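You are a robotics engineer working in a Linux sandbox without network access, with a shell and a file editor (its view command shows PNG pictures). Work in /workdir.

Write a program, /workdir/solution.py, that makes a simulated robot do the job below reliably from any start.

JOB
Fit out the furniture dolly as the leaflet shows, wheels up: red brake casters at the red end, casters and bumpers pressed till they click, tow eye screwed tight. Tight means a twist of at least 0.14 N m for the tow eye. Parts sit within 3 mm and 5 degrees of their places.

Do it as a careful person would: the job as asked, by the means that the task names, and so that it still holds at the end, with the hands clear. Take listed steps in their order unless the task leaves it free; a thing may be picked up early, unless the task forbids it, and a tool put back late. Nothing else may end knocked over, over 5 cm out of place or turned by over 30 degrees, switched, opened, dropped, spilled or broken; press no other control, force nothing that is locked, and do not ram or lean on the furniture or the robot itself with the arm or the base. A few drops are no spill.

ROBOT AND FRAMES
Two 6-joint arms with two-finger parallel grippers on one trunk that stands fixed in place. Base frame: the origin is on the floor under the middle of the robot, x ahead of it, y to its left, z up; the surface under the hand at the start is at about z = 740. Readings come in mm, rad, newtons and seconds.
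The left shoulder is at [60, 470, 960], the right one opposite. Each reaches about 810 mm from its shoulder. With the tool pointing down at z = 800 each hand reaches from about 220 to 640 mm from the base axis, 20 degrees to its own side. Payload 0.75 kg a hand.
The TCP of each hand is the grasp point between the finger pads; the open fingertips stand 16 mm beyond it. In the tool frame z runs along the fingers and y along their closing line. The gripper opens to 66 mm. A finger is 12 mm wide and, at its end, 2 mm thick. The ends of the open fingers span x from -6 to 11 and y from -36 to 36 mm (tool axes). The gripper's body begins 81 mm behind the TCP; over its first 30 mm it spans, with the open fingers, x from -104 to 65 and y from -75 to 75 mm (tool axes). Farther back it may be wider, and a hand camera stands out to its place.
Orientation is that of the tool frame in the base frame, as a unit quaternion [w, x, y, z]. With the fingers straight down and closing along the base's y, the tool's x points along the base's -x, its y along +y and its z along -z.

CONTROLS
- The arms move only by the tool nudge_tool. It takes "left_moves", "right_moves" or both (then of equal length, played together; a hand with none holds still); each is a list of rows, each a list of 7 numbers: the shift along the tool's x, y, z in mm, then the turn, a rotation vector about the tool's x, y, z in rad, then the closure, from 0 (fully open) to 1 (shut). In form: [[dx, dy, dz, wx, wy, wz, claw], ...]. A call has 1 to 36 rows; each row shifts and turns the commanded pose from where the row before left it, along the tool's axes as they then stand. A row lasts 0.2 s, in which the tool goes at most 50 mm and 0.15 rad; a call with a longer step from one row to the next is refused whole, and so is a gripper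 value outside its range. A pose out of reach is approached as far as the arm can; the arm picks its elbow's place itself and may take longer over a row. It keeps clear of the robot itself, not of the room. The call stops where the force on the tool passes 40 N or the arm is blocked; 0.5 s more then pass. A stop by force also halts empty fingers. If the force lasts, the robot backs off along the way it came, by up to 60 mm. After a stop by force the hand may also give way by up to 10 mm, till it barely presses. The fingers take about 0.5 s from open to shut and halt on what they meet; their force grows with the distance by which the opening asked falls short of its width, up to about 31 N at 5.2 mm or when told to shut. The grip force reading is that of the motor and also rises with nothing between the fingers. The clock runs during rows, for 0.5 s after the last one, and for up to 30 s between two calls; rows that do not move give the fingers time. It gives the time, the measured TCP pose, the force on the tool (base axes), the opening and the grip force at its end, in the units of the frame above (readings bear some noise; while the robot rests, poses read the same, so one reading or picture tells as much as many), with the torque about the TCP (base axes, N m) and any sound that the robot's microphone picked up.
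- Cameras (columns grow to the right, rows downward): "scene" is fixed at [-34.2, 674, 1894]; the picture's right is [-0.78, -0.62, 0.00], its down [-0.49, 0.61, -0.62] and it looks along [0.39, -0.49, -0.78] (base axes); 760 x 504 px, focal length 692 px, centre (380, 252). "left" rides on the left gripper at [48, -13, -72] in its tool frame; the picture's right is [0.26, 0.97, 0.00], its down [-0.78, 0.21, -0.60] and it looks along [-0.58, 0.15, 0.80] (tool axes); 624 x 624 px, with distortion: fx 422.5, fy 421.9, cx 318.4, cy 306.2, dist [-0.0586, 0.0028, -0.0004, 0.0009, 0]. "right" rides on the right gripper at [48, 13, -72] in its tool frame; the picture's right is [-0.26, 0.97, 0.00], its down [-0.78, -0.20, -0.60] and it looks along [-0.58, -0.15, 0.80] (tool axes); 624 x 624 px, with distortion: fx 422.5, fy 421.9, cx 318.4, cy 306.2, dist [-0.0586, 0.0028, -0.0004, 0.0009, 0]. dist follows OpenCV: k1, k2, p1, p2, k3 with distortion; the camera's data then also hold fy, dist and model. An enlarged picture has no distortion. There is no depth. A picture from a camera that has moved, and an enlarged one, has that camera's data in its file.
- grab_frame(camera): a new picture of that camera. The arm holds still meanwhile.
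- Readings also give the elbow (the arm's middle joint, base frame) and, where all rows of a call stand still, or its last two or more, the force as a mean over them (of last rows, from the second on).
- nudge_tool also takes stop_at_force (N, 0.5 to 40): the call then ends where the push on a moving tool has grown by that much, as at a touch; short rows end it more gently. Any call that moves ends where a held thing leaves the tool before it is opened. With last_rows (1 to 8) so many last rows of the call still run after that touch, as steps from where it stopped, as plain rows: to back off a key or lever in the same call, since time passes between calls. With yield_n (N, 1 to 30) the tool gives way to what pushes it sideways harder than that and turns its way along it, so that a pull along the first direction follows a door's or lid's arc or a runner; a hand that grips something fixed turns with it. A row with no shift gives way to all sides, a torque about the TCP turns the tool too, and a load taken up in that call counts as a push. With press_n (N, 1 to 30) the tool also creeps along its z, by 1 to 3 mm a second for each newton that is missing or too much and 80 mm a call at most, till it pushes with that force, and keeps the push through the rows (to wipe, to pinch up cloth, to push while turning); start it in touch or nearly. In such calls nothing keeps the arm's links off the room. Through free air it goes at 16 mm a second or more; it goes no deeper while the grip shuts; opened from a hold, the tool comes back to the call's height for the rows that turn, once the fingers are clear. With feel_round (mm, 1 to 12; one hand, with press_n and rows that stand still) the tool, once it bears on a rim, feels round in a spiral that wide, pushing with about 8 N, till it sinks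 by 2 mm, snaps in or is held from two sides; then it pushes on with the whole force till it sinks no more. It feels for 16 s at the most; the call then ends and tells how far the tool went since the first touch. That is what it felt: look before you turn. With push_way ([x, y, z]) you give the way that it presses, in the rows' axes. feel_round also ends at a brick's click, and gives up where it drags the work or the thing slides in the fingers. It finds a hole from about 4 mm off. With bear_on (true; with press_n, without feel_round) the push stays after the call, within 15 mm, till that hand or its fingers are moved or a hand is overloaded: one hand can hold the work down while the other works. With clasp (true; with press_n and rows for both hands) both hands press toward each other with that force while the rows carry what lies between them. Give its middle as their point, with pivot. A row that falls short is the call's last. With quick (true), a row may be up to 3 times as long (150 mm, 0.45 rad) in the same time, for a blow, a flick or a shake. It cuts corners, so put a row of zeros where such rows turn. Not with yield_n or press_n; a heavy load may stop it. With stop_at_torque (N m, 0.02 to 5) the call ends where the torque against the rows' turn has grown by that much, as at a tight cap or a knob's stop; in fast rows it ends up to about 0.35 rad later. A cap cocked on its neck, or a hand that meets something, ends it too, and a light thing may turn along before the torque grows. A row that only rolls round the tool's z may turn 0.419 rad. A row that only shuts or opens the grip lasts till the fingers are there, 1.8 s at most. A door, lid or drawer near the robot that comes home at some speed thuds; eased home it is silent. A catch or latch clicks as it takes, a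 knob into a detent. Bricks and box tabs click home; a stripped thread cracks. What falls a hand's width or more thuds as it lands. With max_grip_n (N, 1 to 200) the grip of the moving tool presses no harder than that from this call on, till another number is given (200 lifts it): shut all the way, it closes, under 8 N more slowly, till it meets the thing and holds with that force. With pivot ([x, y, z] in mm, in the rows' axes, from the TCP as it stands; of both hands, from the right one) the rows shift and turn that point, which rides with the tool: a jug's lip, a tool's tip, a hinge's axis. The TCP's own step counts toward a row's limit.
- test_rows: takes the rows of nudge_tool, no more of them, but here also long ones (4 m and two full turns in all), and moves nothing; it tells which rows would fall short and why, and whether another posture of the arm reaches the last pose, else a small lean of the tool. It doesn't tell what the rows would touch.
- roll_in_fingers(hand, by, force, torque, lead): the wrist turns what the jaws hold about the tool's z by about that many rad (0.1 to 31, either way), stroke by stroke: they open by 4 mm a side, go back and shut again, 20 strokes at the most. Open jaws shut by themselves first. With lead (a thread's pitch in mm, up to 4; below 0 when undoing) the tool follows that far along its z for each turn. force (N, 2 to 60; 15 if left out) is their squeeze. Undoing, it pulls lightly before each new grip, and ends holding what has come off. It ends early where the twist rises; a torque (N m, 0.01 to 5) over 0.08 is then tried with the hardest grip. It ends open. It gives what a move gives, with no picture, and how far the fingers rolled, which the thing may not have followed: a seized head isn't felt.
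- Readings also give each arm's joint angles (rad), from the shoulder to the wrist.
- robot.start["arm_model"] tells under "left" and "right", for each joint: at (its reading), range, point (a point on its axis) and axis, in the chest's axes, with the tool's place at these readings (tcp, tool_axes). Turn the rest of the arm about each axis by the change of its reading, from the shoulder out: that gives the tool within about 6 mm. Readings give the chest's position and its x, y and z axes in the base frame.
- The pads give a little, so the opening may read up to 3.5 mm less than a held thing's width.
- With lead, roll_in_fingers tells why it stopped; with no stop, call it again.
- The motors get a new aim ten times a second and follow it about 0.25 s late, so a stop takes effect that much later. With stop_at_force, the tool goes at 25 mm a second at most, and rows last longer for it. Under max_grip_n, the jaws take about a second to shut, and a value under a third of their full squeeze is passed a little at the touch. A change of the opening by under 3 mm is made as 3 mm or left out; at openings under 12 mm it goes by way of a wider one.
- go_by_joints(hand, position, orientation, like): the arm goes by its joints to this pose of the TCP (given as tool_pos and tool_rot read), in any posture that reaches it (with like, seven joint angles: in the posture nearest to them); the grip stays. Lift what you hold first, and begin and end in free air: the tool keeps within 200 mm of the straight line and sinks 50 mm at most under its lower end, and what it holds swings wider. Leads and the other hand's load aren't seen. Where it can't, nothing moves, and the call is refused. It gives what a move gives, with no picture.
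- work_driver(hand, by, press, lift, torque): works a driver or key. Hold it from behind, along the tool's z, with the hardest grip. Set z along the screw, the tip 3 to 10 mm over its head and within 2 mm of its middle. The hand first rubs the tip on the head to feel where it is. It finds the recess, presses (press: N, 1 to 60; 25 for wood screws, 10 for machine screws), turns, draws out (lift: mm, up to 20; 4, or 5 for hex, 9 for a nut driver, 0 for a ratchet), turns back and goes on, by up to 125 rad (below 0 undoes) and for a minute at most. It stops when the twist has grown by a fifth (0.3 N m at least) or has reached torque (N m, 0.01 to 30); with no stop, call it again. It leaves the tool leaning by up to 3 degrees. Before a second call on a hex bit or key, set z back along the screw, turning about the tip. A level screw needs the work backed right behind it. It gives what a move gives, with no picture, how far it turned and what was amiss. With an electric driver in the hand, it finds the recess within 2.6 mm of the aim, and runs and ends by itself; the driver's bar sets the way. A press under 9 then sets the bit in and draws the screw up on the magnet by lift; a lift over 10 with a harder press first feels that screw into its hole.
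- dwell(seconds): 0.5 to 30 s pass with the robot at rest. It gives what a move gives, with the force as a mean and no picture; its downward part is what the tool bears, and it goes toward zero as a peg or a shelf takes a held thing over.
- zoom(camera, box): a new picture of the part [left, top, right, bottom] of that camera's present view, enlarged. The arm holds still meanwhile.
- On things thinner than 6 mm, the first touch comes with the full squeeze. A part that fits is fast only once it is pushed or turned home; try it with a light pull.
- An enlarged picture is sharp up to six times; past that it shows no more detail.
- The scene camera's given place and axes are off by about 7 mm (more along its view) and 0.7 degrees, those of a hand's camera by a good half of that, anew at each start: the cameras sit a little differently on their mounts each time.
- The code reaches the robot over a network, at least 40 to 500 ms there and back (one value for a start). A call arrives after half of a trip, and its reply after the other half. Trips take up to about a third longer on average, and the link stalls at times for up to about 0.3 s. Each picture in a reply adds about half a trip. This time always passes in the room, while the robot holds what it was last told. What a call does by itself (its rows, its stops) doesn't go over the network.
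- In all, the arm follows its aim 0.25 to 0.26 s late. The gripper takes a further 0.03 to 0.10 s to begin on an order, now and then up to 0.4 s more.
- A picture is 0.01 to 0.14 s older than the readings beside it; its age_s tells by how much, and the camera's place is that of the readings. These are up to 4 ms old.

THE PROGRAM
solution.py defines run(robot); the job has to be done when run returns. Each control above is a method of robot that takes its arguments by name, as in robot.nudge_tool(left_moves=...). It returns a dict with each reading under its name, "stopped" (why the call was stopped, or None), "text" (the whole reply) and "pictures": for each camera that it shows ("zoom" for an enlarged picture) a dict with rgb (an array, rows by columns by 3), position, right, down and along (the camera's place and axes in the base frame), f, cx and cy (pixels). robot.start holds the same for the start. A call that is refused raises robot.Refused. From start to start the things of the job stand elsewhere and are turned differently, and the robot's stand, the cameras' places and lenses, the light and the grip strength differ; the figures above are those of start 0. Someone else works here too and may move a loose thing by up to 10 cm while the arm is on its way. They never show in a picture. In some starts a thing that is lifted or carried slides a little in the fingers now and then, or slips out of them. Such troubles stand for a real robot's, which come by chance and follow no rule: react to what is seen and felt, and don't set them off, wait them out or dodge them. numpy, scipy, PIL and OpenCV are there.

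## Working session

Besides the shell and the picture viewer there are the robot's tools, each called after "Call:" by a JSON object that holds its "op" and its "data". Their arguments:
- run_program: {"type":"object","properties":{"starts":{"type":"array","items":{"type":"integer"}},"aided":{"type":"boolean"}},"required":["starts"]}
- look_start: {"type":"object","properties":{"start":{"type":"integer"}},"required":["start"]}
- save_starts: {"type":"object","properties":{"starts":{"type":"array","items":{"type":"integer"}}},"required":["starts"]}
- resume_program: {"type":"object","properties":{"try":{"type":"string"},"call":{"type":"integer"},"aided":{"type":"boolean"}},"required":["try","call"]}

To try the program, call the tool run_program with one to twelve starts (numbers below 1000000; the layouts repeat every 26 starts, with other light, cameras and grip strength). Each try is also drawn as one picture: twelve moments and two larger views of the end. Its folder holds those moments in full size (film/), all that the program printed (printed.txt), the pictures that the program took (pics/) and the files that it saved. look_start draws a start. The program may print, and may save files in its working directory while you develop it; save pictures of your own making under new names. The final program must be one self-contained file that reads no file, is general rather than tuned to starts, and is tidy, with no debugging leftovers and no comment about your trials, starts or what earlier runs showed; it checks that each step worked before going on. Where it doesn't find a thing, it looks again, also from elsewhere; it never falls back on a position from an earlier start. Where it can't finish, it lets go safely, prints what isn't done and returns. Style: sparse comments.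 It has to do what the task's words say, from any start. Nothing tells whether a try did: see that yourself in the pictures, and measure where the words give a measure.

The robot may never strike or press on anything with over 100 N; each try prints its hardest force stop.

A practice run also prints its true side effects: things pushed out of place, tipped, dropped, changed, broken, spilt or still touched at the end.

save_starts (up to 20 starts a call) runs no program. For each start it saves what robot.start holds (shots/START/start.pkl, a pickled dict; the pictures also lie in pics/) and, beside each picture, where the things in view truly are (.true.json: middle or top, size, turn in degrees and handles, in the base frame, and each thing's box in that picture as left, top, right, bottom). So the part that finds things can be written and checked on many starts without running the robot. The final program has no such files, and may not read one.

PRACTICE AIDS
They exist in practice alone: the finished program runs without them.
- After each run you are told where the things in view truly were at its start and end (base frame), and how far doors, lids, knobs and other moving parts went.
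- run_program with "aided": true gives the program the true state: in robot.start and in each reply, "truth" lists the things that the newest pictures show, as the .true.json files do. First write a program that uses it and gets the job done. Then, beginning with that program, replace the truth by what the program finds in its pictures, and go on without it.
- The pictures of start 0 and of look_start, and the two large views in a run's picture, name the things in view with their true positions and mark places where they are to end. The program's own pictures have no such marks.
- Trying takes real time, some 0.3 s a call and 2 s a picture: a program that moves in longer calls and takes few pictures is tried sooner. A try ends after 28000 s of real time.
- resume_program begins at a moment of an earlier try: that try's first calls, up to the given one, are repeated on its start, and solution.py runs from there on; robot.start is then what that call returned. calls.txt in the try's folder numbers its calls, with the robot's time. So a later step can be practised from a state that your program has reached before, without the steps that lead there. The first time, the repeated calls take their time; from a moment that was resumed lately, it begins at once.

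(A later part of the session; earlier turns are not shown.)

```bash
cd /workdir; cat src/j_hands.py
```

```text
# ---------------------------------------------------------------- taking, placing, pressing and screwing

# How far a part enters its seat, and how far its leading end lies below its origin.
ENTRY = {"bumper": PIN_HEIGHT, "bushing": SHANK, "eye": EYE_SHANK, "plain caster": STEM, "brake caster": STEM}
TIP = {**ENTRY, "bumper": 0.0}
HOVER, RISE = 5.0, 6.0                     # how far over its hole a part is lined up, and the run-up above that
DITHER = [(r * math.cos(a * DEG), r * math.sin(a * DEG)) for r, angles in ((0, (0, 0)), (1.6, (0, 180, 90, 270)), (0, (0,)),
                                                                           (3, (30, 210, 90, 270, 150, 330))) for a in angles]
BEARING = 5.8                              # N as read; with less, a hand that stands still is only held by its joints' friction
PRESSES = (11, 17, 22, 27, 32)             # N, one after the other until the part clicks
TIGHT = 0.42                               # N m as read, the joint's friction included
PITCH = 1.25


class Slid(Trouble):
    """The part has moved in the fingers so far that its way has to be planned anew."""


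class Fitter(Looker):
    def grasp(self, thing, goals, mounting):
        body, world = self.body, self.world
        cost, hand, grip = Route(world, thing, goals(), mounting).first()
        arm = self.arms[hand] if np.isfinite(cost) else self.nearer_arm(thing.middle)
        picture = self.overlook(arm, thing.middle, like=(thing.pose @ grip.tool).R)
        self.review(picture)
        self.confirm(picture, thing)
        cost, hand, grip = Route(world, thing, goals(), mounting).first()
        if not np.isfinite(cost):
            raise Trouble(f"the {thing.kind} cannot be reached")
        arm, target = self.arms[hand], thing.pose @ grip.tool
        self.make_room_for(arm)
        wide = Relief(world.heights(thing)).cost(arm, [thing.pose.moved(EZ * 14)], [Grip(grip.tool, OPENING)])[0, 0] < 0.4
        arm.claw = 0.0 if wide else 1 - grip.gape / OPENING
        body.follow({arm: self.way_to(arm, target.moved(EZ * 41)) + [target.moved(EZ * 16)]})
        fit = self.see(body.photo(hand), thing, 9)
        thing.failed.append((hand, target.R))
        unmoved = fit.score > 0.4 and norm(gap(fit.pose, thing.pose) * (1, 1, 1, 30, 30, 30)) < 4.5
        if not good(thing.kind, fit) and not unmoved:
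            body.follow({arm: [arm.tool.moved(EZ * 40)]})
            raise Trouble(f"the {thing.kind} is not between the fingers")
        world.settle(thing, fit.pose)
        target = thing.pose @ grip.tool
        arm.claw = 1 - grip.gape / OPENING
        body.follow({arm: [target.moved(EZ * 10), target]})
        body.trim(arm, target, PINCH, sideways=1.3)
        body.grip(0, arm)
        if abs(arm.opening - grip.width) > 2.6:
            body.grip(grip.gape, arm)
            body.follow({arm: [arm.tool.moved(EZ * 50)]})
            raise Trouble(f"the {thing.kind} was not gripped well")
        self.loads[hand] = thing, grip.slid(grip.tool @ Pose((target.inv() @ arm.tool).p * (1, 0, 1)))
        return arm

    def take(self, thing, goals, mounting):
        arm = self.grasp(thing, goals, mounting)
        self.lift(arm, ENTRY[thing.kind] + 14 if tilt_of(thing.pose.R) < 20 * DEG else 35)
        self.check_load(arm, self.body.photo(arm.name))
        thing.failed.pop()

    def lift(self, arm, height):
        """Raise a held part. In the frame a little is tried first, and one that sticks there is let go."""
        start, thing = arm.tool, self.carried(arm.name)
        if self.world.on_frame(self.held_pose(arm).p):
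            self.body.follow({arm: [start.moved(EZ * 15)]})
            if arm.tool.p[2] < start.p[2] + 6:
                self.let_go(arm, start @ self.loads[arm.name][1].tool.inv())
                raise Trouble(f"the {thing.kind} sticks")
        thing.clicks = 0
        self.body.follow({arm: [start.moved(EZ * height)]})

    def let_go(self, arm, pose):
        thing, grip = self.loads.pop(arm.name)
        self.body.grip(grip.gape, arm)
        self.world.settle(thing, pose)
        self.body.follow({arm: [arm.tool.moved(EZ * 30 - arm.tool.R[:, 2] * 18)]})

    def hold_at(self, arm, pose):
        """The tool's pose that has the held part at this pose. An upright eye is held plumb, to be turned."""
        thing, grip = self.loads[arm.name]
        tool = pose @ grip.tool
        if thing.kind == "eye" and np.isfinite(grip.mount_cost) and tilt_of(pose.R) < DEG:
            return tool.turned(swing(tool.R[:, 2], -EZ), pose @ (-EZ * EYE_SHANK))
        return tool

    def held_pose(self, arm):
        return arm.tool @ self.loads[arm.name][1].tool.inv()

    def height_over(self, arm, goal):
        return self.held_pose(arm).p[2] - goal.p[2]

    def lower(self, arm, goal, height, force=0.0, rise=0.0):
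        """Lead the held part to a height over its goal, first up by `rise`, and push; gives the height that it got to."""
        start = self.height_over(arm, goal) + rise
        steps = np.linspace(start, height, 2 + int(abs(start - height) / 5))
        path = [arm.solve(self.hold_at(arm, goal.moved(EZ * step))) for step in ([start, *steps] if rise else steps[1:])]
        return self.push_along(arm, goal, path, force)

    def push_along(self, arm, goal, path, force):
        stopped = self.body.play({arm: arm.rows(path, force, self.held_pose(arm).p) + arm.still(2)})
        if stopped and (force < PRESSES[0] or "left the tool" in stopped):
            raise (Trouble if "left the tool" in stopped else Lost)(stopped)
        return self.height_over(arm, goal)

    def stir(self, arm, goal):
        """Push lightly while the waist and the wrist lead the part's tip round a small circle."""
        tip = self.held_pose(arm) @ (-EZ * TIP[self.carried(arm.name).kind])
        steer = np.linalg.pinv(arm.jacobian(arm.q, tip)[:2] * (1, 0, 0, 1, 1, 0))
        circle = [2.2 * vec(math.cos(angle), math.sin(angle)) for angle in np.arange(12) * math.pi / 6]
        return self.push_along(arm, goal, [arm.q + steer @ shift for shift in [*circle, vec(0, 0)]], 2)

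    def wriggle(self, arm, goal):
        """Turn the held part a little about its axis, where it is; gives the goal turned likewise."""
        thing, grip = self.loads[arm.name]
        held, angles = self.held_pose(arm), vec(-1.25, 1.25, -1, 1, -0.5, 0.5) * TWIST * DEG
        poses = [goal.moved(EZ * 12).turned(turn(EZ * angle)) for angle in angles]
        cost = Relief(self.world.heights(thing)).cost(arm, poses, [grip.narrowed()], 0)[:, 0]
        if not np.isfinite(cost.min()):
            return goal
        spins = turns(EZ, np.linspace(0, angles[(cost + 1 / np.abs(angles)).argmin()], 9)[1:])
        self.push_along(arm, goal, [arm.solve(self.hold_at(arm, held.turned(R))) for R in spins], 1.5)
        return goal.turned(spins[-1])

    def feel_down(self, arm, goal, height, gently=False):
        """Lower the held part a little at a time, until it is at a height or rests on something; gives its height."""
        at, stalls, force = self.height_over(arm, goal), 0, 0.0
        while at > height + 1 and stalls < (1 if gently else 2) and force < 7 and not (gently and arm.force[2] > 1.5 * BEARING):
            step = min(arm.stride, at - height + 1)
            before, at = at, self.lower(arm, goal, at - step, force)
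            stalls, force = (0, 0.0) if before - at > 0.4 * step else (stalls + (arm.force[2] > BEARING), force + 1.5)
        return at

    def peck(self, arm, goal, rim, depth):
        self.lower(arm, goal, rim - 1 - arm.stride, rise=RISE)
        return self.feel_down(arm, goal, rim - depth)

    def sight(self, arm, hole, doubt=0.3):
        """Look at the held part and its hole; tells whether the frame or block with the hole is seen."""
        picture = self.body.photo(arm.name)
        if hole.block:
            fit = self.see(picture, hole.block, 8)
            seen = fit.score > 0.35
            self.world.settle(hole.block, fit.pose if seen else hole.block.pose)
        else:
            seen = self.check_frame(picture, doubt)
        if self.check_load(arm, picture):
            raise Slid
        return seen

    def approach(self, arm, hole, height):
        """Stop on the way to a hole where the held part hides the least of what tells its place, and look."""
        thing, grip = self.loads[arm.name]
        picture, relief = self.body.develop(arm.name, self.body.first_pictures[arm.name]), Relief(self.world.heights(thing))
        shape, base = SHAPES[hole.block.kind if hole.block else "frame"], hole.carrier

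        def blur(pose):
            tool = self.hold_at(arm, pose)
            points = pose @ part_points(thing.kind)
            if (points[:, 2] < relief.levels[1][2][0][cells_of(points)]).any():
                return np.inf
            picture.pose = tool @ arm.mount()
            edges = Edges(picture, shape, base, [(SHAPES[thing.kind], pose)])
            pixels, slopes = pixel_slopes(picture, edges, base)
            information = slopes.T @ (slopes * (edges.weight * picture.shows(pixels))[:, None])
            cov = np.linalg.inv(information + np.linalg.inv(about(spread(4, 0.5), base.p - picture.pose.p)))
            return math.sqrt(np.trace(about(cov, hole.pose.p - base.p)[:2, :2])) + 0.1 * relief.cost(arm, [pose], [grip], 0)[0, 0]

        places = [hole.pose.moved((x, y, height + 28)) for x, y in itertools.product((0, -35, 35), repeat=2)]
        self.travel(arm, self.hold_at(arm, min(places, key=blur)))
        if not self.sight(arm, hole, 1.5):
            raise Lost("the place for a part is not where it was")
        self.body.follow({arm: [self.hold_at(arm, hole.pose.moved(EZ * rise)) for rise in (height + 22, height + 2)]})

    def line_up(self, arm, hole, height, offset):
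        """Bring the held part over its hole by sight, and rehearse the way down; gives the goal aimed at."""
        for _ in range(3):
            self.sight(arm, hole)
            goal = hole.pose.moved((*offset, 0))
            want = self.hold_at(arm, goal.moved(EZ * height))
            if not np.isfinite(arm.strain(want.R, want.p)):
                raise Slid
            miss = gap(want, arm.tool)
            for _ in range(2):
                self.lower(arm, goal, height, rise=RISE)
                arm.rested_freely()
            if norm(miss[:2]) < 4 and norm(miss[3:]) < 4 * DEG:
                break
        return goal

    def enter(self, arm, goal):
        """Start the held part into its hole, unless it is in already; gives the goal as it is felt then."""
        kind, hole, held = self.carried(arm.name).kind, Hole(self.world, goal), self.held_pose(arm)
        rim, depth = ENTRY[kind], {"bushing": 3.2, "eye": 4}.get(kind, ENTRY[kind] - 7)
        if norm((held.p - goal.p)[:2]) < 8 and held.p[2] < goal.p[2] + rim - depth:
            return flat(*held.p[:2], held.yaw, goal.p[2])
        self.approach(arm, hole, rim + HOVER)
        for offset in DITHER:
            goal = self.line_up(arm, hole, rim + HOVER, offset)
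            height = self.peck(arm, goal, rim, depth + 3)
            # Stirring would swing the smaller parts in the fingers.
            if height > rim - depth and kind not in ("bushing", "eye"):
                self.stir(arm, goal)
                height = self.feel_down(arm, goal, rim - depth - 3)
            if height < rim - depth:
                return goal.moved((self.held_pose(arm).p - goal.p) * (1, 1, 0))
            self.body.follow({arm: [self.hold_at(arm, goal.moved(EZ * (rim + HOVER + 4)))]})
        raise Trouble(f"the {kind} does not go into its hole")

    def ease_down(self, arm, goal):
        """Set a bushing straight by sight, and twist it where it binds, for a push would wedge it; gives the goal as it is then."""
        for _ in range(5):
            self.check_load(arm, self.body.photo(arm.name))
            held, height = self.held_pose(arm), self.height_over(arm, goal)
            goal = flat(*(held @ (-EZ * min(height + 3, SHANK)))[:2], held.yaw, goal.p[2])
            if tilt_of(held.R) > 3 * DEG:
                self.lower(arm, goal, height)
            if self.feel_down(arm, goal, 2, gently=True) < 6:
                break
            goal = self.wriggle(arm, goal)
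            if self.feel_down(arm, goal, 2) < 6:
                break
        return goal

    def stand_in(self, arm, goal):
        """Leave the held part standing in a hole; tells whether it was felt to go all the way down."""
        goal = self.enter(arm, goal)
        if self.carried(arm.name).kind == "bushing":
            goal = self.ease_down(arm, goal)
        else:
            self.feel_down(arm, goal, 2)
        height = self.height_over(arm, goal)
        self.let_go(arm, goal.moved(EZ * height * (height > 6)))
        return height < 6

    def set_down(self, arm, pose):
        thing = self.carried(arm.name)
        if not self.world.in_hole(thing, pose):
            self.travel(arm, self.hold_at(arm, pose.moved(EZ * 14)))
            if self.check_load(arm, self.body.photo(arm.name)):
                raise Slid
            self.body.trim(arm, self.hold_at(arm, pose.moved(EZ * 10)), sideways=3, upright=4)
            self.feel_down(arm, pose, -3, gently=True)
            self.let_go(arm, pose)
        else:
            self.stand_in(arm, pose)

    def sits(self, arm, thing, seat):
        """How far above its seat a part is seen to sit; None if it is not there, or not straight."""
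        picture = self.body.photo(arm.name)
        self.check_frame(picture)
        pose = Pose(self.body.frame @ seat.point, turn(EZ * thing.pose.yaw))
        fits = [self.see(picture, thing, 3, pose.moved(EZ * rise), spread((0.7, 0.7, 4), 1.5, 6)) for rise in (0, 8, 16)]
        fit = max(fits, key=lambda fit: fit.score)
        if fit.score > GOOD_SCORE.get(thing.kind, 0.6) - 0.1 and tilt_of(fit.pose.R) < 6 * DEG and norm((fit.pose.p - pose.p)[:2]) < 3.5:
            return fit.pose.p[2] - pose.p[2]

    def drop_in(self, arm, goal, seat):
        thing = self.carried(arm.name)
        felt, height = self.stand_in(arm, goal), self.sits(arm, thing, seat)
        return felt if height is None else height < 3

    def press_home(self, arm, goal, seat):
        thing, clicks = self.carried(arm.name), self.body.clicks
        goal = self.enter(arm, goal)
        height = self.lower(arm, goal, min(self.height_over(arm, goal), 1), 4)
        for force in PRESSES:
            if self.body.clicks > clicks or height < -7:
                break
            height = self.lower(arm, goal, max(height - 2, 0) if height > 3 else height - 0.5, force)
        self.let_go(arm, goal)
        thing.clicks = max(thing.clicks + self.body.clicks - clicks, 0)
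        height = self.sits(arm, thing, seat)
        return thing.clicks > 0 and (height is None or height < 5)

    def start_eye(self, arm, goal):
        """Put the eye's tip into the insert and turn it till the thread takes; gives the goal as it is then."""
        hole, above = Hole(self.world, goal), EYE_SHANK + HOVER
        self.approach(arm, hole, above)
        # A touch on the rail beside the insert tells the height that the eye must sink below.
        along = self.body.frame.R[:, 0]
        goal = self.line_up(arm, hole, above, along[:2] * math.copysign(12, along @ (arm.shoulder - goal.p)))
        rim = self.peck(arm, goal, EYE_SHANK, 9)
        for offset in DITHER:
            self.body.follow({arm: [self.hold_at(arm, pose.moved(EZ * (rim + HOVER + 4))) for pose in (goal, hole.pose)]})
            goal = self.line_up(arm, hole, rim + HOVER, offset)
            self.peck(arm, goal, rim, 5)
            for _ in range(2):
                height = self.push_along(arm, goal, arm.rolled(2.75), 2)
            goal = flat(*goal.p[:2], self.held_pose(arm).yaw, goal.p[2])
            if height < rim - 2.8:
                return goal
        raise Trouble("the eye does not go into the insert")

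    def screw_in(self, arm, goal, seat):
        body, thing = self.body, self.carried(arm.name)
        goal = min(spun(goal, 5), key=lambda pose: abs(arm.solve(self.hold_at(arm, pose))[5] * arm.signs[5] + 2.7))
        goal = self.start_eye(arm, goal)
        del self.loads[arm.name]
        body.grip(52, arm)
        self.world.settle(thing, goal.moved(EZ * 7))
        body.follow({arm: [arm.tool.moved(EZ * 14)]})
        return self.tighten(arm, thing, seat)

    def screw_on(self, thing, seat):
        arm = self.nearer_arm(thing.pose.p)
        self.make_room_for(arm)
        self.travel(arm, Pose(thing.pose.p + EZ * 55, downward(heading(thing.pose.p - arm.shoulder))), 58)
        return self.tighten(arm, thing, seat)

    def see_eye_in(self, arm, thing, seat):
        """Find how the eye stands in the insert; gives its height, or None if it does not stand there."""
        picture = self.body.photo(arm.name)
        if not self.check_frame(picture):
            raise Lost("the frame is not where it was")
        axis = self.body.frame @ seat.point
        guesses = [pose for rise in (0, 3.5, 7) for pose in spun(Pose(axis + EZ * rise), 8, 180)]
        fit = find_eye(picture, guesses, 1.5, self.world.scene(thing), spread((0.7, 0.7, 2.5), 1.5, 5))
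        if good("eye", fit) and norm((fit.pose.p - axis)[:2]) < 3.5:
            self.world.settle(thing, flat(*axis[:2], fit.pose.yaw, fit.pose.p[2]))
            return fit.pose.p[2] - axis[2]

    def tighten(self, arm, thing, seat):
        body, height, sure = self.body, 7.0, False
        for _ in range(24):
            height = height if sure else self.see_eye_in(arm, thing, seat)
            if height is None:
                break
            # The fingers close across the ring, the wrist as far back as it goes.
            axis = body.frame @ seat.point
            holds = [Pose(axis + EZ * (height + 34.5), downward(thing.pose.yaw + k * math.pi)) for k in range(2)]
            hold = min(holds, key=lambda pose: abs(arm.solve(pose)[5] * arm.signs[5] + 1.55))
            body.follow({arm: [hold]})
            body.trim(arm, hold, sideways=1.5, upright=2.5, tries=3)
            body.grip(0, arm)
            start, sure = arm.roll, 2.5 < arm.opening < 10
            tight = sure and self.wind(arm, min(start + math.pi, 3.0), 2.0 * (height > 6))
            body.grip(52, arm)
            height = max(height - (arm.roll - start) * PITCH / (2 * math.pi), 0)
            self.world.settle(thing, flat(*axis[:2], arm.tool.yaw if sure else thing.pose.yaw, axis[2] + height))
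            if tight:
                body.follow({arm: [arm.tool.moved(EZ * 20)]})
                height, sure = self.see_eye_in(arm, thing, seat), False
                if height is None or height < 2.5:
                    body.follow({arm: [arm.tool.moved(EZ * 30)]})
                    return True
        self.last_seen = thing.middle
        self.world.things.remove(thing)
        raise Trouble("the eye does not come tight")

    def wind(self, arm, end, sink):
        """Roll the wrist on to an angle; tells whether the eye came tight before that."""
        while arm.roll < end - 0.25:
            if not self.body.play({arm: arm.rows(arm.rolled(end - arm.roll, sink)) + arm.still(1)}, stop_at_torque=0.1):
                break
            for _ in range(30):
                self.body.play({arm: arm.twist(0.022) + arm.still(1)})
                if arm.torque[2] > TIGHT:
                    self.body.play({arm: arm.twist(-0.035) + arm.still(1)})
                    return True
                if arm.roll > 3.02:
                    break
        return False

    def hand_over(self, giver, pose, taken):
        body, taker = self.body, self.arms[OTHER[giver.name]]
        thing, given = self.loads[giver.name]
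        self.make_room_for(giver)
        self.travel(giver, self.hold_at(giver, pose))
        if self.check_load(giver, body.photo(giver.name)):
            raise Slid
        target = self.held_pose(giver) @ taken.tool
        way = target.R[:, 2]
        self.travel(taker, target.moved(-way * 95 + EY * SIDE[taker.name] * 40), OPENING)
        seen = self.held_pose(giver)
        for back, play in ((55, 14), (18, 7)):
            body.follow({taker: [(seen @ taken.tool).moved(-way * back)]})
            picture = body.photo(taker.name)
            fit = locate(picture, SHAPES[thing.kind], [seen], spread(play / 2, 3), play * 3.5, backdrop=None)
            if fit.score < 0.35:
                body.follow({taker: [target.moved(-way * 95)]})
                raise Trouble(f"the {thing.kind} is not seen in the other hand")
            seen, taker.claw = fit.pose, 1 - taken.gape / OPENING
        target = seen @ taken.tool
        body.follow({taker: [target]})
        body.trim(taker, target, PINCH, sideways=1.3)
        body.grip(0, taker)
        leaving = giver if abs(taker.opening - taken.width) < 3.5 else taker
        if leaving is giver:
            self.loads = {taker.name: (thing, taken)}
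        body.grip((given if leaving is giver else taken).gape, leaving)
        back = leaving.tool.moved(-leaving.tool.R[:, 2] * 70)
        body.follow({leaving: [back, back.moved(EY * SIDE[leaving.name] * 50 + EZ * 20)]})
        self.send(WAIT, [leaving.name])
        if leaving is taker:
            raise Trouble(f"the {thing.kind} was not gripped well")
        self.check_load(taker, body.photo(taker.name))

    def slide_frame(self, shift):
        body, arms = self.body, list(self.arms.values())
        self.make_room_for(arms[0])
        for arm in arms:
            tool = shift.grips[arm.name].tool
            self.travel(arm, (body.frame @ tool).moved(EZ * 40), OPENING)
            if not self.check_frame(body.photo(arm.name), 1.5) or norm(body.frame.p - shift.path[0].p) > 9:
                raise Lost("the frame is not where it was")
            frame = body.frame
            body.follow({arm: [(frame @ tool).moved(EZ * 20)]})
            body.trim(arm, (frame @ tool).moved(EZ * 18), PINCH, sideways=1.2, upright=3)
            body.follow({arm: [frame @ tool]})
            body.trim(arm, frame @ tool, PINCH, sideways=2.5, upright=2.5)
        body.grip(0, *arms)
        if all(abs(arm.opening - 54) < 4 for arm in arms):
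            holds = {arm: shift.path[0].inv() @ arm.tool for arm in arms}
            path = [a.toward(b, share) for a, b in zip(shift.path, shift.path[1:]) for share in (0.25, 0.5, 0.75, 1)]
            body.play({arm: arm.rows([arm.solve(frame @ holds[arm]) for frame in path]) + arm.still(2) for arm in arms})
            ends = {arm: path[-1] @ holds[arm] for arm in arms}
            body.play({arm: arm.rows([arm.solve(ends[arm].moved((ends[arm].p - arm.tool.p) * (1, 1, 0)))]) + arm.still(2) for arm in arms})
            body.play({arm: arm.rows([arm.solve(ends[arm])]) + arm.still(1) for arm in arms})
            body.reset_frame(path[-1].moved(np.mean([arm.tool.p - ends[arm].p for arm in arms], 0)), 7, 3)
        body.grip(OPENING, *arms)
        body.follow({arm: [arm.tool.moved(EZ * 55)] for arm in arms})
        for arm in arms:
            self.see_frame(body.photo(arm.name))
        self.send(WAIT)
```

```bash
cd /workdir; cat src/d_arm.py tools/rp.py; cat tools/brief.py
```

```text
# ---------------------------------------------------------------- one arm

JOINTS = [0, 1, 3, 4, 5, 6]
OPENING = 66.0
STIFFNESS = vec(70, 220, 250, 50, 60, 10)           # N m per rad
LAG_RISING = vec(-3, -15, -7, -3, -4, -3) / 1000    # reading less aim, of a joint that has just moved that way
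LAG_FALLING = vec(3, 27, 5, 3, 4, 4) / 1000
SLACK = vec(1, 2, 2, 2, 2, 4) / 1000                # smaller moves of a joint are not tried
LONGEST = 600.0                                     # from the shoulder to the wrist


def stretch_cost(span):
    return (np.maximum(span - 555, 0) / 30) ** 2


class Arm:
    """Kinematics and readings of one arm. Poses are true ones, by the calibration, unless called read."""

    def __init__(self, name, start):
        model, self.name = start["arm_model"][name], name
        self.limits = np.array(model["range"])[JOINTS]
        self.points = np.array(model["point"])[JOINTS] + start["chest position"]
        self.axes, self.rest = unit(np.array(model["axis"])[JOINTS]), np.array(model["at"])[JOINTS]
        self.end = Pose(np.add(model["tcp"], start["chest position"]), Rotation.from_matrix(np.array(model["tool_axes"]).T).as_matrix())
        self.points, self.axes, self.end = self.chain(np.zeros(6))
        self.rest = np.zeros(6)
        self.shoulder = self.points[1]
        self.signs = np.sign(self.axes[:, 1] + self.axes[:, 2])
        upper = self.points[2] - self.shoulder
        self.upper, self.crook = norm(upper), math.atan2(upper[0], upper[2])
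        self.fore, self.hand = norm(self.points[4] - self.points[2]), norm(self.end.p - self.points[4])
        self.errors = np.zeros(15)   # joint offsets, shift of the stand, shift and turn of the camera
        self.claw = 0.0
        self.read(start)
        self.lose_aim()
        self.given_mount = self.read_pose.inv() @ Picture(start["pictures"][name]).given

    def chain(self, q):
        moved, points, axes = Pose(), [], []
        for point, axis, angle in zip(self.points, self.axes, q - self.rest):
            points.append(moved @ point)
            axes.append(moved.R @ axis)
            moved = moved @ Pose().turned(turn(axis * angle), point)
        return np.array(points), np.array(axes), moved @ self.end

    def forward(self, q):
        return self.chain(q)[2]

    def jacobian(self, q, point=None):
        points, axes, tool = self.chain(q)
        return np.vstack([np.cross(axes, (tool.p if point is None else point) - points).T, axes.T])

    def tool_at(self, q, errors=None):
        errors = self.errors if errors is None else errors
        return self.forward(q + errors[:6]).moved(errors[6:9])

    def mount(self, errors=None):
        errors = self.errors if errors is None else errors
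        return self.given_mount @ Pose(errors[9:12], turn(errors[12:]))

    @property
    def tool(self):
        return self.tool_at(self.q)

    def shapes(self, q, opening):
        points, axes, tool = self.chain(q + self.errors[:6])
        scene = [(hand_shapes(opening), tool.moved(self.errors[6:9]))]
        for a, b in ((points[1], points[2]), (points[2], points[4])):
            way = unit(b - a)
            link = box((-45, norm(b - a) + 30), (-52, 52), (-45, 45), "finger")
            scene.append(([link], Pose(a, np.stack([way, axes[1], np.cross(way, axes[1])], 1))))
        return scene

    def angles(self, R, p):
        """Joint readings, elbow up, for tool poses, and how far each wrist lies from the shoulder."""
        x, y, z = np.moveaxis(p - self.hand * R[..., 2] - self.shoulder - self.errors[6:9], -1, 0)
        span, azimuth = np.sqrt(x * x + y * y + z * z), np.arctan2(y, x)
        reached = np.minimum(span, self.upper + self.fore - 1.5)
        bend = np.arccos(np.clip((reached ** 2 - self.upper ** 2 - self.fore ** 2) / (2 * self.upper * self.fore), -1, 1))
        lean = np.arctan2(np.hypot(x, y), z) - np.arctan2(self.fore * np.sin(bend), self.upper + self.fore * np.cos(bend))
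        rest = np.swapaxes(turns(EZ, azimuth) @ turns(EY, lean + bend), -1, -2) @ R
        q = np.stack([azimuth, lean - self.crook, bend + self.crook, np.arctan2(rest[..., 1, 2], rest[..., 0, 2]),
                      np.arccos(np.clip(rest[..., 2, 2], -1, 1)), np.arctan2(rest[..., 2, 1], -rest[..., 2, 0])], -1)
        return q * self.signs - self.errors[:6], span

    def solve(self, pose):
        """Joint readings for a pose, or for the nearest that the arm gets to it."""
        return np.clip(self.angles(pose.R, pose.p)[0], self.limits[:, 0] + 0.03, self.limits[:, 1] - 0.03)

    def strain(self, R, p):
        """How awkward tool poses are for the arm; infinite beyond its reach."""
        q, span = self.angles(R, p)
        room = np.minimum(q - self.limits[:, 0], self.limits[:, 1] - q).min(-1)
        cost = stretch_cost(span) + (np.maximum(25 * DEG - q[..., 4], 0) / (12 * DEG)) ** 2
        cost += (q[..., 3] / (100 * DEG)) ** 4 + (np.maximum(0.45 - room, 0) * 3) ** 2
        return np.where((span > 190) & (span < LONGEST) & (room > 0.1) & (q[..., 4] > 10 * DEG), cost, np.inf)

    def read(self, reply):
        w, x, y, z = reply[self.name + "_tool_rot"]
        self.q = np.array(reply[self.name + "_joint angles"])[JOINTS]
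        self.settle_on(Pose(reply[self.name + "_tool_pos"], Rotation.from_quat([x, y, z, w]).as_matrix()))
        self.opening = reply[self.name + "_grip_width"]
        self.force = np.array(reply.get(self.name + "_mean force", reply[self.name + "_contact_force"]))
        self.torque = np.array(reply[self.name + "_torque"])

    def settle_on(self, read_pose):
        """Sharpen the rounded joint readings with a reading of the tool's pose."""
        weights = vec(1, 1, 1, 200, 200, 200)
        J = self.jacobian(self.q) * weights[:, None]
        miss = gap(read_pose, self.forward(self.q)) * weights
        self.q = self.q + np.linalg.solve(J.T @ J + 400 * np.eye(6), J.T @ miss)
        self.read_pose = read_pose

    def line(self, q_from, q_to):
        a, b = self.tool_at(q_from), self.tool_at(q_to)
        sweep = np.abs(q_to - q_from)
        steps = math.ceil(max(norm(b.p - a.p) / 28, norm(rotvec(b.R @ a.R.T)) / 0.13, sweep.max() / 0.16, 1))
        path = []
        for share in np.arange(1, steps) / steps:
            blend = q_from + share * (q_to - q_from)
            path.append(self.solve(Pose(a.p + share * (b.p - a.p), self.tool_at(blend).R)))
        return path + [q_to]

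    def lose_aim(self):
        self.aim, self.push, self.run, self.doubt = self.q.copy(), np.zeros(6), np.zeros(6), 20.0

    def give(self, force, point=None):
        """How far the joints' aims must lead them for the tool to push down with a force at a point."""
        return -self.jacobian(self.q, point)[2] * force / 1000 / STIFFNESS

    def rows(self, path, force=0.0, point=None):
        """Rows that lead the soft joints along a path of readings and then push down."""
        aims, at = [self.aim + self.push], self.q
        self.run = np.zeros(6)
        self.doubt += 0.12 + (np.abs(path[-1] - at).max() / 0.15) ** 2
        self.push = self.give(force, point)
        for q in path:
            step = np.where(np.abs(q - at) > SLACK, q - at, 0)
            self.aim = np.where(step != 0, q - np.where(step > 0, LAG_RISING, LAG_FALLING), self.aim)
            self.run = step + self.run * (self.run * step >= 0)
            at = at + step
            aims.append(self.aim + self.push)
        return self.rows_through(aims)

    def relaxed(self):
        """Rows that take the load off the joints. Of a push a little is kept, so that they do not pull instead."""
        before = self.aim + self.push
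        self.aim, self.push, self.run = self.q - (LAG_RISING + LAG_FALLING) / 2, self.give(5.5 * self.push.any()), np.zeros(6)
        return self.rows_through(np.linspace(before, self.aim + self.push, 6))

    def rows_through(self, aims):
        poses, rows = [self.forward(q) for q in aims], []
        for a, b in zip(poses, poses[1:]):
            parts = math.ceil(max(norm(b.p - a.p) / 48, norm(rotvec(a.R.T @ b.R)) / 0.145, 1))
            for k in range(parts):
                step = a.toward(b, k / parts).inv() @ a.toward(b, (k + 1) / parts)
                rows.append([*map(float, step.p), *map(float, rotvec(step.R)), float(self.claw)])
        return rows

    def twist(self, angle):
        self.aim[5] += angle * self.signs[5]
        return [[0.0] * 5 + [angle, float(self.claw)]]

    @property
    def roll(self):
        return self.q[5] * self.signs[5]

    @property
    def stride(self):
        """How far the aim may be lowered at a time without pressing hard on what is met."""
        return np.clip(3.5 * np.sum(self.jacobian(self.q)[2] ** 2 / STIFFNESS) / 1000, 3, 6)

    def rolled(self, angle, sink=0.0):
        start = self.solve(self.tool.moved(-EZ * sink)) if sink else self.q
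        return [start + np.eye(6)[5] * self.signs[5] * part for part in np.linspace(0, angle, 1 + math.ceil(abs(angle) / 0.14))[1:]]

    def rested_freely(self):
        """After a move through free air the readings tell where the aim lies, but for the scatter of each move."""
        lag, trust = self.q - self.aim, self.doubt / (self.doubt + 1)
        edge = np.where(self.run > 0, LAG_RISING, LAG_FALLING)
        self.aim = self.aim + trust * (lag - np.where(np.abs(self.run) > 3 * SLACK, edge, np.clip(lag, LAG_RISING, LAG_FALLING)))
        self.doubt = trust

    def still(self, count):
        return [[0.0] * 6 + [float(self.claw)]] * count
exec(open('/workdir/tools/log.py').read())
import functools
getlog=functools.lru_cache(None)(readlog)
def job_at(run,n):
    f=max(f for f in glob.glob(f'/workdir/runs/{run}/state*.pkl') if int(f[-8:-4])<=n)
    u=type('U',(pickle.Unpickler,),{'persistent_load':lambda s,k:None if k in('robot','none') else globals()[k.strip('_')]})
    job=u(open(f,'rb')).load()
    for h,arm in job.arms.items(): arm.errors=job.body.state[Body.SLOTS[h]]
    return job
@functools.lru_cache(None)
def picfiles(run):
    L=getlog(run); files=sorted((f for f in glob.glob(f'/workdir/runs/{run}/pics/*.png') if not os.path.basename(f).startswith('000')),key=lambda f:int(os.path.basename(f).split('_')[0]))
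    return dict(zip([n for n,(c,k,d) in enumerate(L) if c in('grab_frame','zoom')],files))
def pic_at(job,run,n):
    L=getlog(run); last=next(d for c,k,d in L[n::-1] if 'left_tool_pos' in d)
    for a in job.arms.values(): a.read(last)
    return job.body.develop(L[n][1]['camera'],pdata(picfiles(run)[n]))
def truth_at(run,n,name=''):
    return [t for t in getlog(run)[n][2].get('truth',[]) if name in t['name']]
import sys,re,collections
# per-step summary of a trace: calls used, wriggles, stirs, troubles
for run in sys.argv[1:]:
    print('---',run); cur=None; out=[]
    def flush(n):
        if cur: out.append('%d+%d %s %s %s'%(cur['n'],n-cur['n'],cur['k'],' '.join(cur['ev']),' '.join('%s%d'%kv for kv in cur['c'].items())))
    n=0
    for l in open(f'/workdir/runs/{run}/trace.txt'):
        m=re.match(r'\s*(\d+)\s+(\d+)\s+(.*)',l)
        if not m: out.append(l.rstrip()[:150]); continue
        n=int(m[1]); t=m[3]
        if t.startswith('=== fill'): flush(n); cur=dict(n=n,k=re.sub(r' cpu.*','',t[9:]).replace(' caster',''),ev=[],c=collections.Counter()); continue
        if t.startswith('END'): flush(n); cur=None; out.append('%s t=%s'%(t,m[2]))
        if t.startswith('frame (') and 'missing []' not in t: out.append(t)
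        if not cur: continue
        w=t.split()[0]
        if w=='cheapest' and not cur['ev']: cur['ev'].append(re.sub(r'cheapest seat(\[.*?\]) = \((\S+).*',r'\1 c\2',t).replace(', ',','))
        if w=='first' : cur['g']=t
        if w=='take' and '=' not in t: cur['ev'].append('T')
        if w=='next': cur['ev'].append(re.sub(r'next (\w)\w+ = \(\S+ (\w).*',r'\1\2',t))
        if w in('slide_frame','screw_on','lay_down','scene_views') and '=' not in t: cur['ev'].append(w)
        if w=='!!': cur['ev'].append('!'+' '.join(t.split()[2:9]).replace('the ','')+'!')
        if w=='HEARD' and 'snap' not in t: cur['ev'].append(t)
        if w=='STOPPED' and 'torque' not in t and 'twist' not in t: cur['ev'].append('STOP:'+t[40:70])
        if w in('stir:','wriggle') and '=' not in t: cur['c'][w[:4]]+=1
        if w in('press_home','drop_in','screw_in') and t.endswith('False'): cur['ev'].append('FALSE')
    print('\n'.join(out))
```

```bash
cd /workdir; python3 tools/brief.py 028_start20 028_start21 028_start23 028_start25 | cut -c1-330
```

```text
--- 028_start20
frame (517,-48,0|-90/0) edges 250.5 337.5 missing ['bushing'] cpu 505
101+36 bumper [152,0] cinf T rg slide_frame 
137+23 bumper [152,0] c1.5 T rg 
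160+25 bumper [-152,0] c0.0 T lg 
185+4 eye [0,-82] c3.5 T !grasp eye is not where it! 
189+170 eye scene_views T lg 
359+59 bushing [-125,82] c0.0 T lg wrig1
418+28 bushing [125,82] c0.0 T rg wrig1
446+23 bushing [125,-82] c0.2 T rg 
469+98 bushing scene_views scene_views 
END cpu 566 rss 722 t=1376
--- 028_start21
42+24 bumper [-152,0] c0.9 T lg 
66+42 bumper [152,0] cinf T lg slide_frame 
108+49 bumper [152,0] c1.4 T rg !enter! rr T rg 
157+95 eye [0,-82] c0.5 T lg 
252+43 bushing [125,82] cinf T lg slide_frame 
295+126 bushing [125,82] c1.2 T lr T lr T lr T lr T lr T !grasp bushing cannot be reached! 
421+86 bushing [125,82] c1.2 T lr T lr T lg wrig1
507+24 bushing [125,-82] c0.0 T lg 
531+28 bushing [-125,82] c0.5 T lg 
559+32 bushing [-125,-82] c0.4 T lg 
591+37 plain [-125,82] c5.3 T rh lg 
628+18 plain [-125,-82] c9.6 slide_frame 
646+384 plain [-125,-82] c3.4 T rg !enter! rr T rg !enter plain caster does not go! lay_down stir25
1030+30 plain [-125,-82] c3.4 T rg 
1060+28 brake [125,82] c0.0 T rg 
1088+4 brake [125,-82] cinf T !grasp brake caster cannot be reached! 
1092+5 brake [125,-82] cinf T !grasp brake caster cannot be reached! 
1097+4 brake [125,-82] cinf T !grasp brake caster cannot be reached! 
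1101+4 brake [125,-82] cinf T !grasp brake caster cannot be reached! 
1105+4 brake [125,-82] cinf T !grasp brake caster cannot be reached! 
1109+4 brake [125,-82] cinf T !grasp brake caster cannot be reached! 
1113+4 brake [125,-82] cinf T !grasp brake caster cannot be reached! 
1117+4 brake [125,-82] cinf T !grasp brake caster cannot be reached! 
1121+4 brake [125,-82] cinf T !grasp brake caster cannot be reached! 
1125+4 brake [125,-82] cinf T !grasp brake caster cannot be reached! 
1129+4 brake [125,-82] cinf T !grasp brake caster cannot be reached! 
1133+4 brake [125,-82] cinf T !grasp brake caster cannot be reached! 
1137+7 brake [125,-82] cinf T !grasp brake caster cannot be reached! 
END cpu 338 rss 511 t=2127
--- 028_start23
65+36 bumper [152,0] c0.0 T lg stir2
101+24 bumper [-152,0] cinf slide_frame 
125+25 bumper [-152,0] c5.0 T rg 
150+116 eye [0,-82] c3.1 T lg STOP:e force on the tool passed its !tighten stopped in row 2 (left hand):! STOP:e force on the tool passed its !come_up stopped in row 3 (left hand):! STOP:e force on the tool passed its !come_up stopped in row 2 (left hand):! STOP:e force on the tool passed its scene_views 
266+8 eye [0,-82] cinf T !grasp bushing is not between the! 
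274+4 eye [0,-82] cinf T !grasp bushing is not where it! 
278+85 eye scene_views T lg slide_frame !slide_frame frame is not where it! scene_views 
363+49 eye [0,-82] cinf slide_frame !slide_frame frame is not where it! scene_views 
412+49 eye [0,-82] cinf slide_frame !slide_frame frame is not where it! scene_views 
461+20 eye [0,-82] cinf slide_frame 
481+57 eye [0,-82] c0.5 screw_on 
538+27 bushing [-125,-82] c0.0 T lg 
565+22 bushing [-125,82] c0.0 T lg 
587+25 bushing [125,-82] c0.0 T lg 
612+26 bushing [125,82] c0.1 T lg 
638+35 plain [-125,-82] c0.6 T rg 
673+30 plain [-125,82] c0.0 T rg 
703+56 brake [125,-82] c4.3 T rr T lg 
759+23 brake [125,82] cinf T rr T !grasp brake caster is not where! 
782+53 brake scene_views T rh lg 
END cpu 416 rss 559 t=1741
--- 028_start25
56+8 bumper [-152,0] c0.0 T !grasp bumper is not between the! 
64+85 bumper [-152,0] c0.0 T lr T lr T rr T rr T !grasp bumper was not gripped well! 
149+19 bumper [152,0] cinf slide_frame 
168+23 bumper [152,0] c1.0 T rg 
191+30 bumper [-152,0] c1.7 T lg 
221+97 eye [0,-82] c0.6 T lg 
318+34 bushing [125,82] c1.9 T rg 
352+24 bushing [-125,82] c0.3 T lg 
376+24 bushing [125,-82] c3.7 T rg 
400+5 bushing [-125,-82] cinf T !grasp bushing cannot be reached! 
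405+4 bushing [-125,-82] cinf T !grasp bushing cannot be reached! 
409+4 bushing [-125,-82] cinf T !grasp bushing cannot be reached! 
413+4 bushing [-125,-82] cinf T !grasp bushing cannot be reached! 
417+4 bushing [-125,-82] cinf T !grasp bushing cannot be reached! 
421+4 bushing [-125,-82] cinf T !grasp bushing cannot be reached! 
425+4 bushing [-125,-82] cinf T !grasp bushing cannot be reached! 
429+4 bushing [-125,-82] cinf T !grasp bushing cannot be reached! 
433+4 bushing [-125,-82] cinf T !grasp bushing cannot be reached! 
437+4 bushing [-125,-82] cinf T !grasp bushing cannot be reached! 
441+4 bushing [-125,-82] cinf T !grasp bushing cannot be reached! 
445+4 bushing [-125,-82] cinf T !grasp bushing cannot be reached! 
449+4 bushing [-125,-82] cinf T !grasp bushing cannot be reached! 
453+4 bushing [-125,-82] cinf T !grasp bushing cannot be reached! 
457+4 bushing [-125,-82] cinf T !grasp bushing cannot be reached! 
461+4 bushing [-125,-82] cinf T !grasp bushing cannot be reached! 
465+4 bushing [-125,-82] cinf T !grasp bushing cannot be reached! 
469+4 bushing [-125,-82] cinf T !grasp bushing cannot be reached! 
473+7 bushing [-125,-82] cinf T !grasp bushing cannot be reached! 
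END cpu 577 rss 532 t=1257
```

```bash
cd /workdir; cat src/c_parts.py; cat exp/trace.py | head -120
```

```text
# ---------------------------------------------------------------- the things, in their own axes (mm)

RAIL_TOP, BAR_TOP, BLOCK_TOP = 41.0, 22.0, 34.0
FLANGE, SHANK, STEM, EYE_SHANK, RING = 10.0, 28.0, 30.0, 11.0, 22.0
SOCKETS = [vec(x, y, RAIL_TOP) for x in (-125, 125) for y in (-82.5, 82.5)]
INSERT = vec(0, -82.5, RAIL_TOP)
PIN_X, PIN_Y, PIN_HEIGHT = 152.3, 24.0, 17.0
AXLE = vec(14, 0, 43)


def frame_shape():
    solids = [disc(8, "brass", INSERT, used=False), disc(4.15, "hole", INSERT, thick=0.12)]
    for side in (-1, 1):
        solids += [box((-160, 160), (55 * side, 110 * side), (BAR_TOP, RAIL_TOP), "wood"),
                   box((90 * side, 160 * side), (-110, 110), (2, BAR_TOP), "red" if side > 0 else "wood"),
                   box((91 * side, 159 * side), (-109, 109), (0, 2), "void", used=False),
                   box((147.5, 159), (56.5 * side, 108.5 * side), (RAIL_TOP, RAIL_TOP + 0.06), "red")]
        for end in (-1, 1):
            solids += [disc(4, "screw", (101 * end, y * side, RAIL_TOP), thick=0.5) for y in (65.5, 99.5)]
            solids.append(lathe([(3, 0), (3, PIN_HEIGHT - 4), (1.5, PIN_HEIGHT)], "steel",
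                                (PIN_X * end, PIN_Y * side, BAR_TOP), sides=12, used=False))
    return solids + [disc(9.25, "hole", socket) for socket in SOCKETS]


def bushing_shape():
    return [lathe([(14.3, 0), (14.3, FLANGE)], "white"), disc(7.4, "bore", (0, 0, FLANGE)),
            lathe([(7.35, -SHANK), (9.15, 3 - SHANK), (9.15, 0)], "white")]


def bumper_shape():
    return [box((-17, 17), (-40, 40), (0, 25.8), "black"), box((-12.2, 12.2), (-12.2, 12.2), (25.8, 26), "yellow"),
            *[disc(3.9, "void", (0, y, 25.8)) for y in (-PIN_Y, PIN_Y)]]


def caster_shape(paint):
    tread = [(22.5, -9), (24.25, -8.25), (25, -6.5), (25, 6.5), (24.25, 8.25), (22.5, 9)]
    plate = [(-13.8, 12), (13.6, 12)] + [(AXLE[0] + 7.7 * math.cos(a), AXLE[2] + 7.7 * math.sin(a))
                                         for a in np.arange(5) * math.pi / 4]
    solids = [lathe(tread, paint, AXLE, EY), lathe([(15, -9.2), (15, 9.2)], "hub", AXLE, EY),
              lathe([(14, 0), (16, 2), (16, 10), (14, 12)], "steel"),
              lathe([(3.2, -STEM), (5, 6 - STEM), (5, 0)], "steel", sides=16)]
    solids += [Solid([(x, side * y, z) for x, z in plate for y in (10.8, 12.8)], "steel") for side in (-1, 1)]
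    return solids + [box((12, 40), (-10.5, 10.5), (11.7, 15.5), "red")] * (paint == "red")


def eye_shape():
    ring = [[((13.9 + 3.9 * math.cos(b)) * math.cos(a), 3.9 * math.sin(b), RING + (13.9 + 3.9 * math.cos(b)) * math.sin(a))
             for b in np.arange(12) * math.pi / 6] for a in np.arange(15) * math.pi / 7]
    return [lathe([(9.8, 0), (9.8, 2.9)], "steel"), disc(9.8, "screw", (0, 0, 2.9)),
            lathe([(3, -EYE_SHANK), (4, 1 - EYE_SHANK), (4, 0)], "steel", sides=16),
            *[Solid(a + b, "steel") for a, b in zip(ring, ring[1:])]]


def block_shape(half, holes, radius):
    return [box((-half[0], half[0]), (-half[1], half[1]), (0, BLOCK_TOP), "block"),
            *[disc(radius, "hole", hole) for hole in holes]]


def finger_shapes(opening):
    wedge = [(8.4, -0.07, 16), (-1.6, -0.07, 16), (8.3, 1.85, 16), (-1.6, 1.85, 16),
             (22.7, 7.2, -36), (-19.9, 4.9, -36), (18.9, 24.25, -36), (-19.9, 24.25, -36)]
    return [Solid([(x, side * (opening / 2 + y), z) for x, y, z in wedge], "finger") for side in (-1, 1)]


def carriage_shapes(opening):
    steps = [(5, -36), (27, -36), (-5, -55), (42, -70), (-5, -81), (42, -81)]
    return [Solid([(x, side * (opening / 2 + y), z) for x in (-24, 24) for y, z in steps], "finger") for side in (-1, 1)]


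PALM = [box((-30, 30), (-62, 62), (-111, -81), "finger"), box((-104, -50), (-21, 21), (-140, -88), "finger"),
        box((30, 65), (-28, 28), (-100, -66), "finger"), box((-35, 35), (-35, 35), (-215, -111), "finger")]


def hand_shapes(opening):
    return finger_shapes(opening) + carriage_shapes(opening) + PALM


BUSHING_HOLES = [vec(x, y, BLOCK_TOP) for x in (-30, 30) for y in (-55, 0)]
EYE_HOLE = vec(0, 55, BLOCK_TOP)
CASTER_HOLES = [vec(x, y, BLOCK_TOP) for x in (-35, 35) for y in (-40, 40)]
SHAPES = {"frame": frame_shape(), "bushing": bushing_shape(), "bumper": bumper_shape(), "eye": eye_shape(),
          "plain caster": caster_shape("grey"), "brake caster": caster_shape("red"),
          "bushing block": block_shape((55, 80), BUSHING_HOLES, 9.8),
          "caster block": block_shape((60, 70), CASTER_HOLES, 6.2),
          "tray": [box((-64, 64), (-49, 49), (0, 28), "tray")]}


# ================================================================ development only
import pickle, time as _time, os, traceback, json
np.set_printoptions(precision=1, suppress=True, linewidth=220)
cv2.setNumThreads(1)
class Spy:
    def __init__(s, robot):
        s.robot, s.start, s.Refused, s.n, s.t, s.truth = robot, robot.start, robot.Refused, 0, 0, {}
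        s.note('start', {}, robot.start)
    def note(s, name, kw, r):
        d = {k: v for k, v in r.items() if k not in ('pictures', 'text')}
        d['pics'] = {k: {a: b for a, b in v.items() if a != 'rgb'} for k, v in r.get('pictures', {}).items()}
        with open('log.pkl', 'ab') as f: pickle.dump((name, kw, d), f)
        s.t = r.get('t', s.t)
        if r.get('heard'): LOG('  HEARD', r['heard'])
        if r.get('stopped'): LOG('  STOPPED', r['stopped'][:90])
        if 'truth' in r and r.get('pictures'): s.truth = r['truth']
    def __getattr__(s, name):
        def f(**kw):
            r = getattr(s.robot, name)(**kw); s.n += 1; s.note(name, kw, r)
            return r
        return f
SPY = None; DEPTH = [0]
def LOG(*a):
    with open('trace.txt', 'a') as f: print('%4d %4.0f' % ((SPY.n, SPY.t) if SPY else (0, 0)), ' ' * DEPTH[0], *a, file=f)
def brief(x):
    if isinstance(x, Pose): return '(%.0f,%.0f,%.0f|%.0f/%.0f)' % (*x.p[:2], x.p[2] - TABLE, x.yaw / DEG, tilt_of(x.R) / DEG)
    if isinstance(x, Hole): return brief(x.pose)
    if isinstance(x, Thing): return x.kind + brief(x.pose)
    if isinstance(x, Arm): return x.name[0].upper()
    if isinstance(x, Seat): return 'seat%s' % x.point[:2].astype(int).tolist()
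    if isinstance(x, Grip): return 'grip%.0f' % (math.atan2(-x.tool.R[2, 0], -x.tool.R[2, 2]) / DEG)
    if isinstance(x, Shift): return brief(x.path[0]) + '->' + brief(x.path[-1]) + str([brief(g.tool) for g in x.grips.values()])
    if isinstance(x, (float, np.floating)): return '%.1f' % x
    if isinstance(x, (str, int, bool, np.bool_, np.ndarray)) or x is None: return str(x)
    if isinstance(x, tuple): return '(' + ' '.join(map(brief, x)) + ')'
    return ''
def traced(cls, name, before=True):
    f = getattr(cls, name)
    def g(*a, **k):
        text = name + ' ' + ' '.join(filter(None, map(brief, a[1:])))
        if before: LOG(text)
        DEPTH[0] += 1
        try: r = f(*a, **k)
        except Trouble as e:
            DEPTH[0] -= 1
            if not getattr(e, 'told', 0): LOG('!!', type(e).__name__, name, str(e)[:80]); e.told = 1
            raise
        DEPTH[0] -= 1
        if r is not None or not before: LOG(name if before else text, '=', brief(r))
        return r
    setattr(cls, name, g)
for _n in 'take grasp draw_near ease_down find_anew come_up start_eye set_down stand_in approach screw_on enter press_home drop_in screw_in tighten hand_over slide_frame wriggle lay_down survey scene_views shift_frame empty_hands'.split(): traced(Job, _n)
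for _n in 'cheapest sits find_frame see_eye_in wind'.split(): traced(Job, _n, False)
for _n in ('first', 'next'): traced(Route, _n, False)
_NAME = {id(v): k for k, v in SHAPES.items()}
_TRUE = {'frame': ('dolly frame', (0, 0, 20)), 'bushing': ('caster bushing', (0, 0, -9)), 'bumper': ('end bumper', (0, 0, 13)), 'eye': ('tow eye', (0, 0, 14.5)),
         'plain caster': ('plain caster', (2.5, 0, 10)), 'brake caster': ('brake caster', (12, 0, 10)), 'tray': ('scrap tray', (0, 0, 14)),
         'bushing block': ('bushing block', (0, 0, 17)), 'caster block': ('caster block', (0, 0, 17))}
def true_miss(kind, pose):
    T = [t for t in SPY.truth if t['name'] == _TRUE[kind][0]]; c = pose @ _TRUE[kind][1]
    if not T: return ''
    t = min(T, key=lambda t: norm(c - t['centre']))
    return 'true%s/%s' % (np.round(t['centre'] - c).astype(int).tolist(), t.get('tilt', 0))
_locate = locate; FITS = []
def locate(picture, solids, guesses, *a, **k):
    fit = _locate(picture, solids, guesses, *a, **k); kind = _NAME.get(id(solids))
    if kind: mark(picture, kind, fit, guesses[0])
    return fit
def mark(picture, kind, fit, guess):
        g = gap(fit.pose, guess); solids = SHAPES[kind]
        LOG('.', kind, '%.2f/%d' % (fit.score, fit.count), 'moved', g[:3], '%.0fdeg' % (norm(g[3:]) / DEG), true_miss(kind, fit.pose))
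        picture.__dict__.setdefault('marks', []).append(np.rint(Edges(picture, solids, fit.pose, (), 6.0).pixels).astype(int))
        img = np.clip(picture.rgb, 0, 255).astype(np.uint8)
        for m, marks in enumerate(picture.marks):
            for x, y in marks: img[max(y, 0):y + 2, max(x, 0):x + 2] = ((0, 255, 0), (0, 200, 255), (255, 0, 255))[m % 3]
        cv2.imwrite('v%04d.jpg' % picture.__dict__.setdefault('number', SPY.n), img[..., ::-1], [cv2.IMWRITE_JPEG_QUALITY, 80])
_find_eye = find_eye
def find_eye(picture, guesses, play, others, cov=None):
    fit = _find_eye(picture, guesses, play, others, cov)
    if picture.camera != 'scene' and fit.score > .5 or len(guesses) in (1, 9, 69): mark(picture, 'eye', fit, guesses[len(guesses) // 2])
    return fit
_lower = Job.lower
def tip_text(self, arm, goal):
    tip = -EZ * TIP[self.carried(arm.name).kind]; held = self.held_pose(arm); out = unit((goal.p - arm.shoulder) * (1, 1, 0)); d = held @ tip - goal @ tip
    return 'rad %.1f tan %.1f h %.1f %.1fdeg F %s open %.1f' % (d @ out, d @ np.cross(EZ, out), self.height_over(arm, goal), norm(gap(held, goal)[3:5]) / DEG, arm.force, arm.opening)
def lower(self, arm, goal, height, force=0.0, rise=0.0):
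    h = _lower(self, arm, goal, height, force, rise)
    LOG('lower to %.1f f%.0f:' % (height, force), tip_text(self, arm, goal)); return h
Job.lower = lower
_stir = Job.stir
def stir(self, arm, goal):
    h = _stir(self, arm, goal)
    LOG('stir:', tip_text(self, arm, goal)); return h
_push_along = Job.push_along
def push_along(self, arm, goal, path, force):
    q = arm.q; h = _push_along(self, arm, goal, path, force)
    if abs(q[5] - arm.q[5]) > .2: LOG('turned:', tip_text(self, arm, goal))
    return h
Job.push_along = push_along
Job.stir = stir
_trim = Body.trim
def trim(self, arm, pose, point=(0, 0, 12), **k):
    n = SPY.n; m0 = pose @ point - arm.tool @ point; r = _trim(self, arm, pose, point, **k)
    LOG('trim', SPY.n - n, m0, '->', pose @ point - arm.tool @ point); return r
Body.trim = trim
_grip = Body.grip
def grip(self, opening, *arms):
    _grip(self, opening, *arms)
    if not opening: LOG('grip', [a.opening for a in arms])
Body.grip = grip
_survey = Job.survey
def survey(self):
    _survey(self); w = self.world
    LOG('frame', brief(self.body.frame), 'edges', w.front, w.left, 'missing', w.missing(WANTED), 'cpu %.0f' % _time.process_time())
    for t in w.things: LOG('  ', brief(t))
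    for a in self.arms.values(): LOG(a.name, a.errors[:6] / DEG, a.errors[6:12], a.errors[12:] / DEG)
Job.survey = survey
class _P(pickle.Pickler):
```

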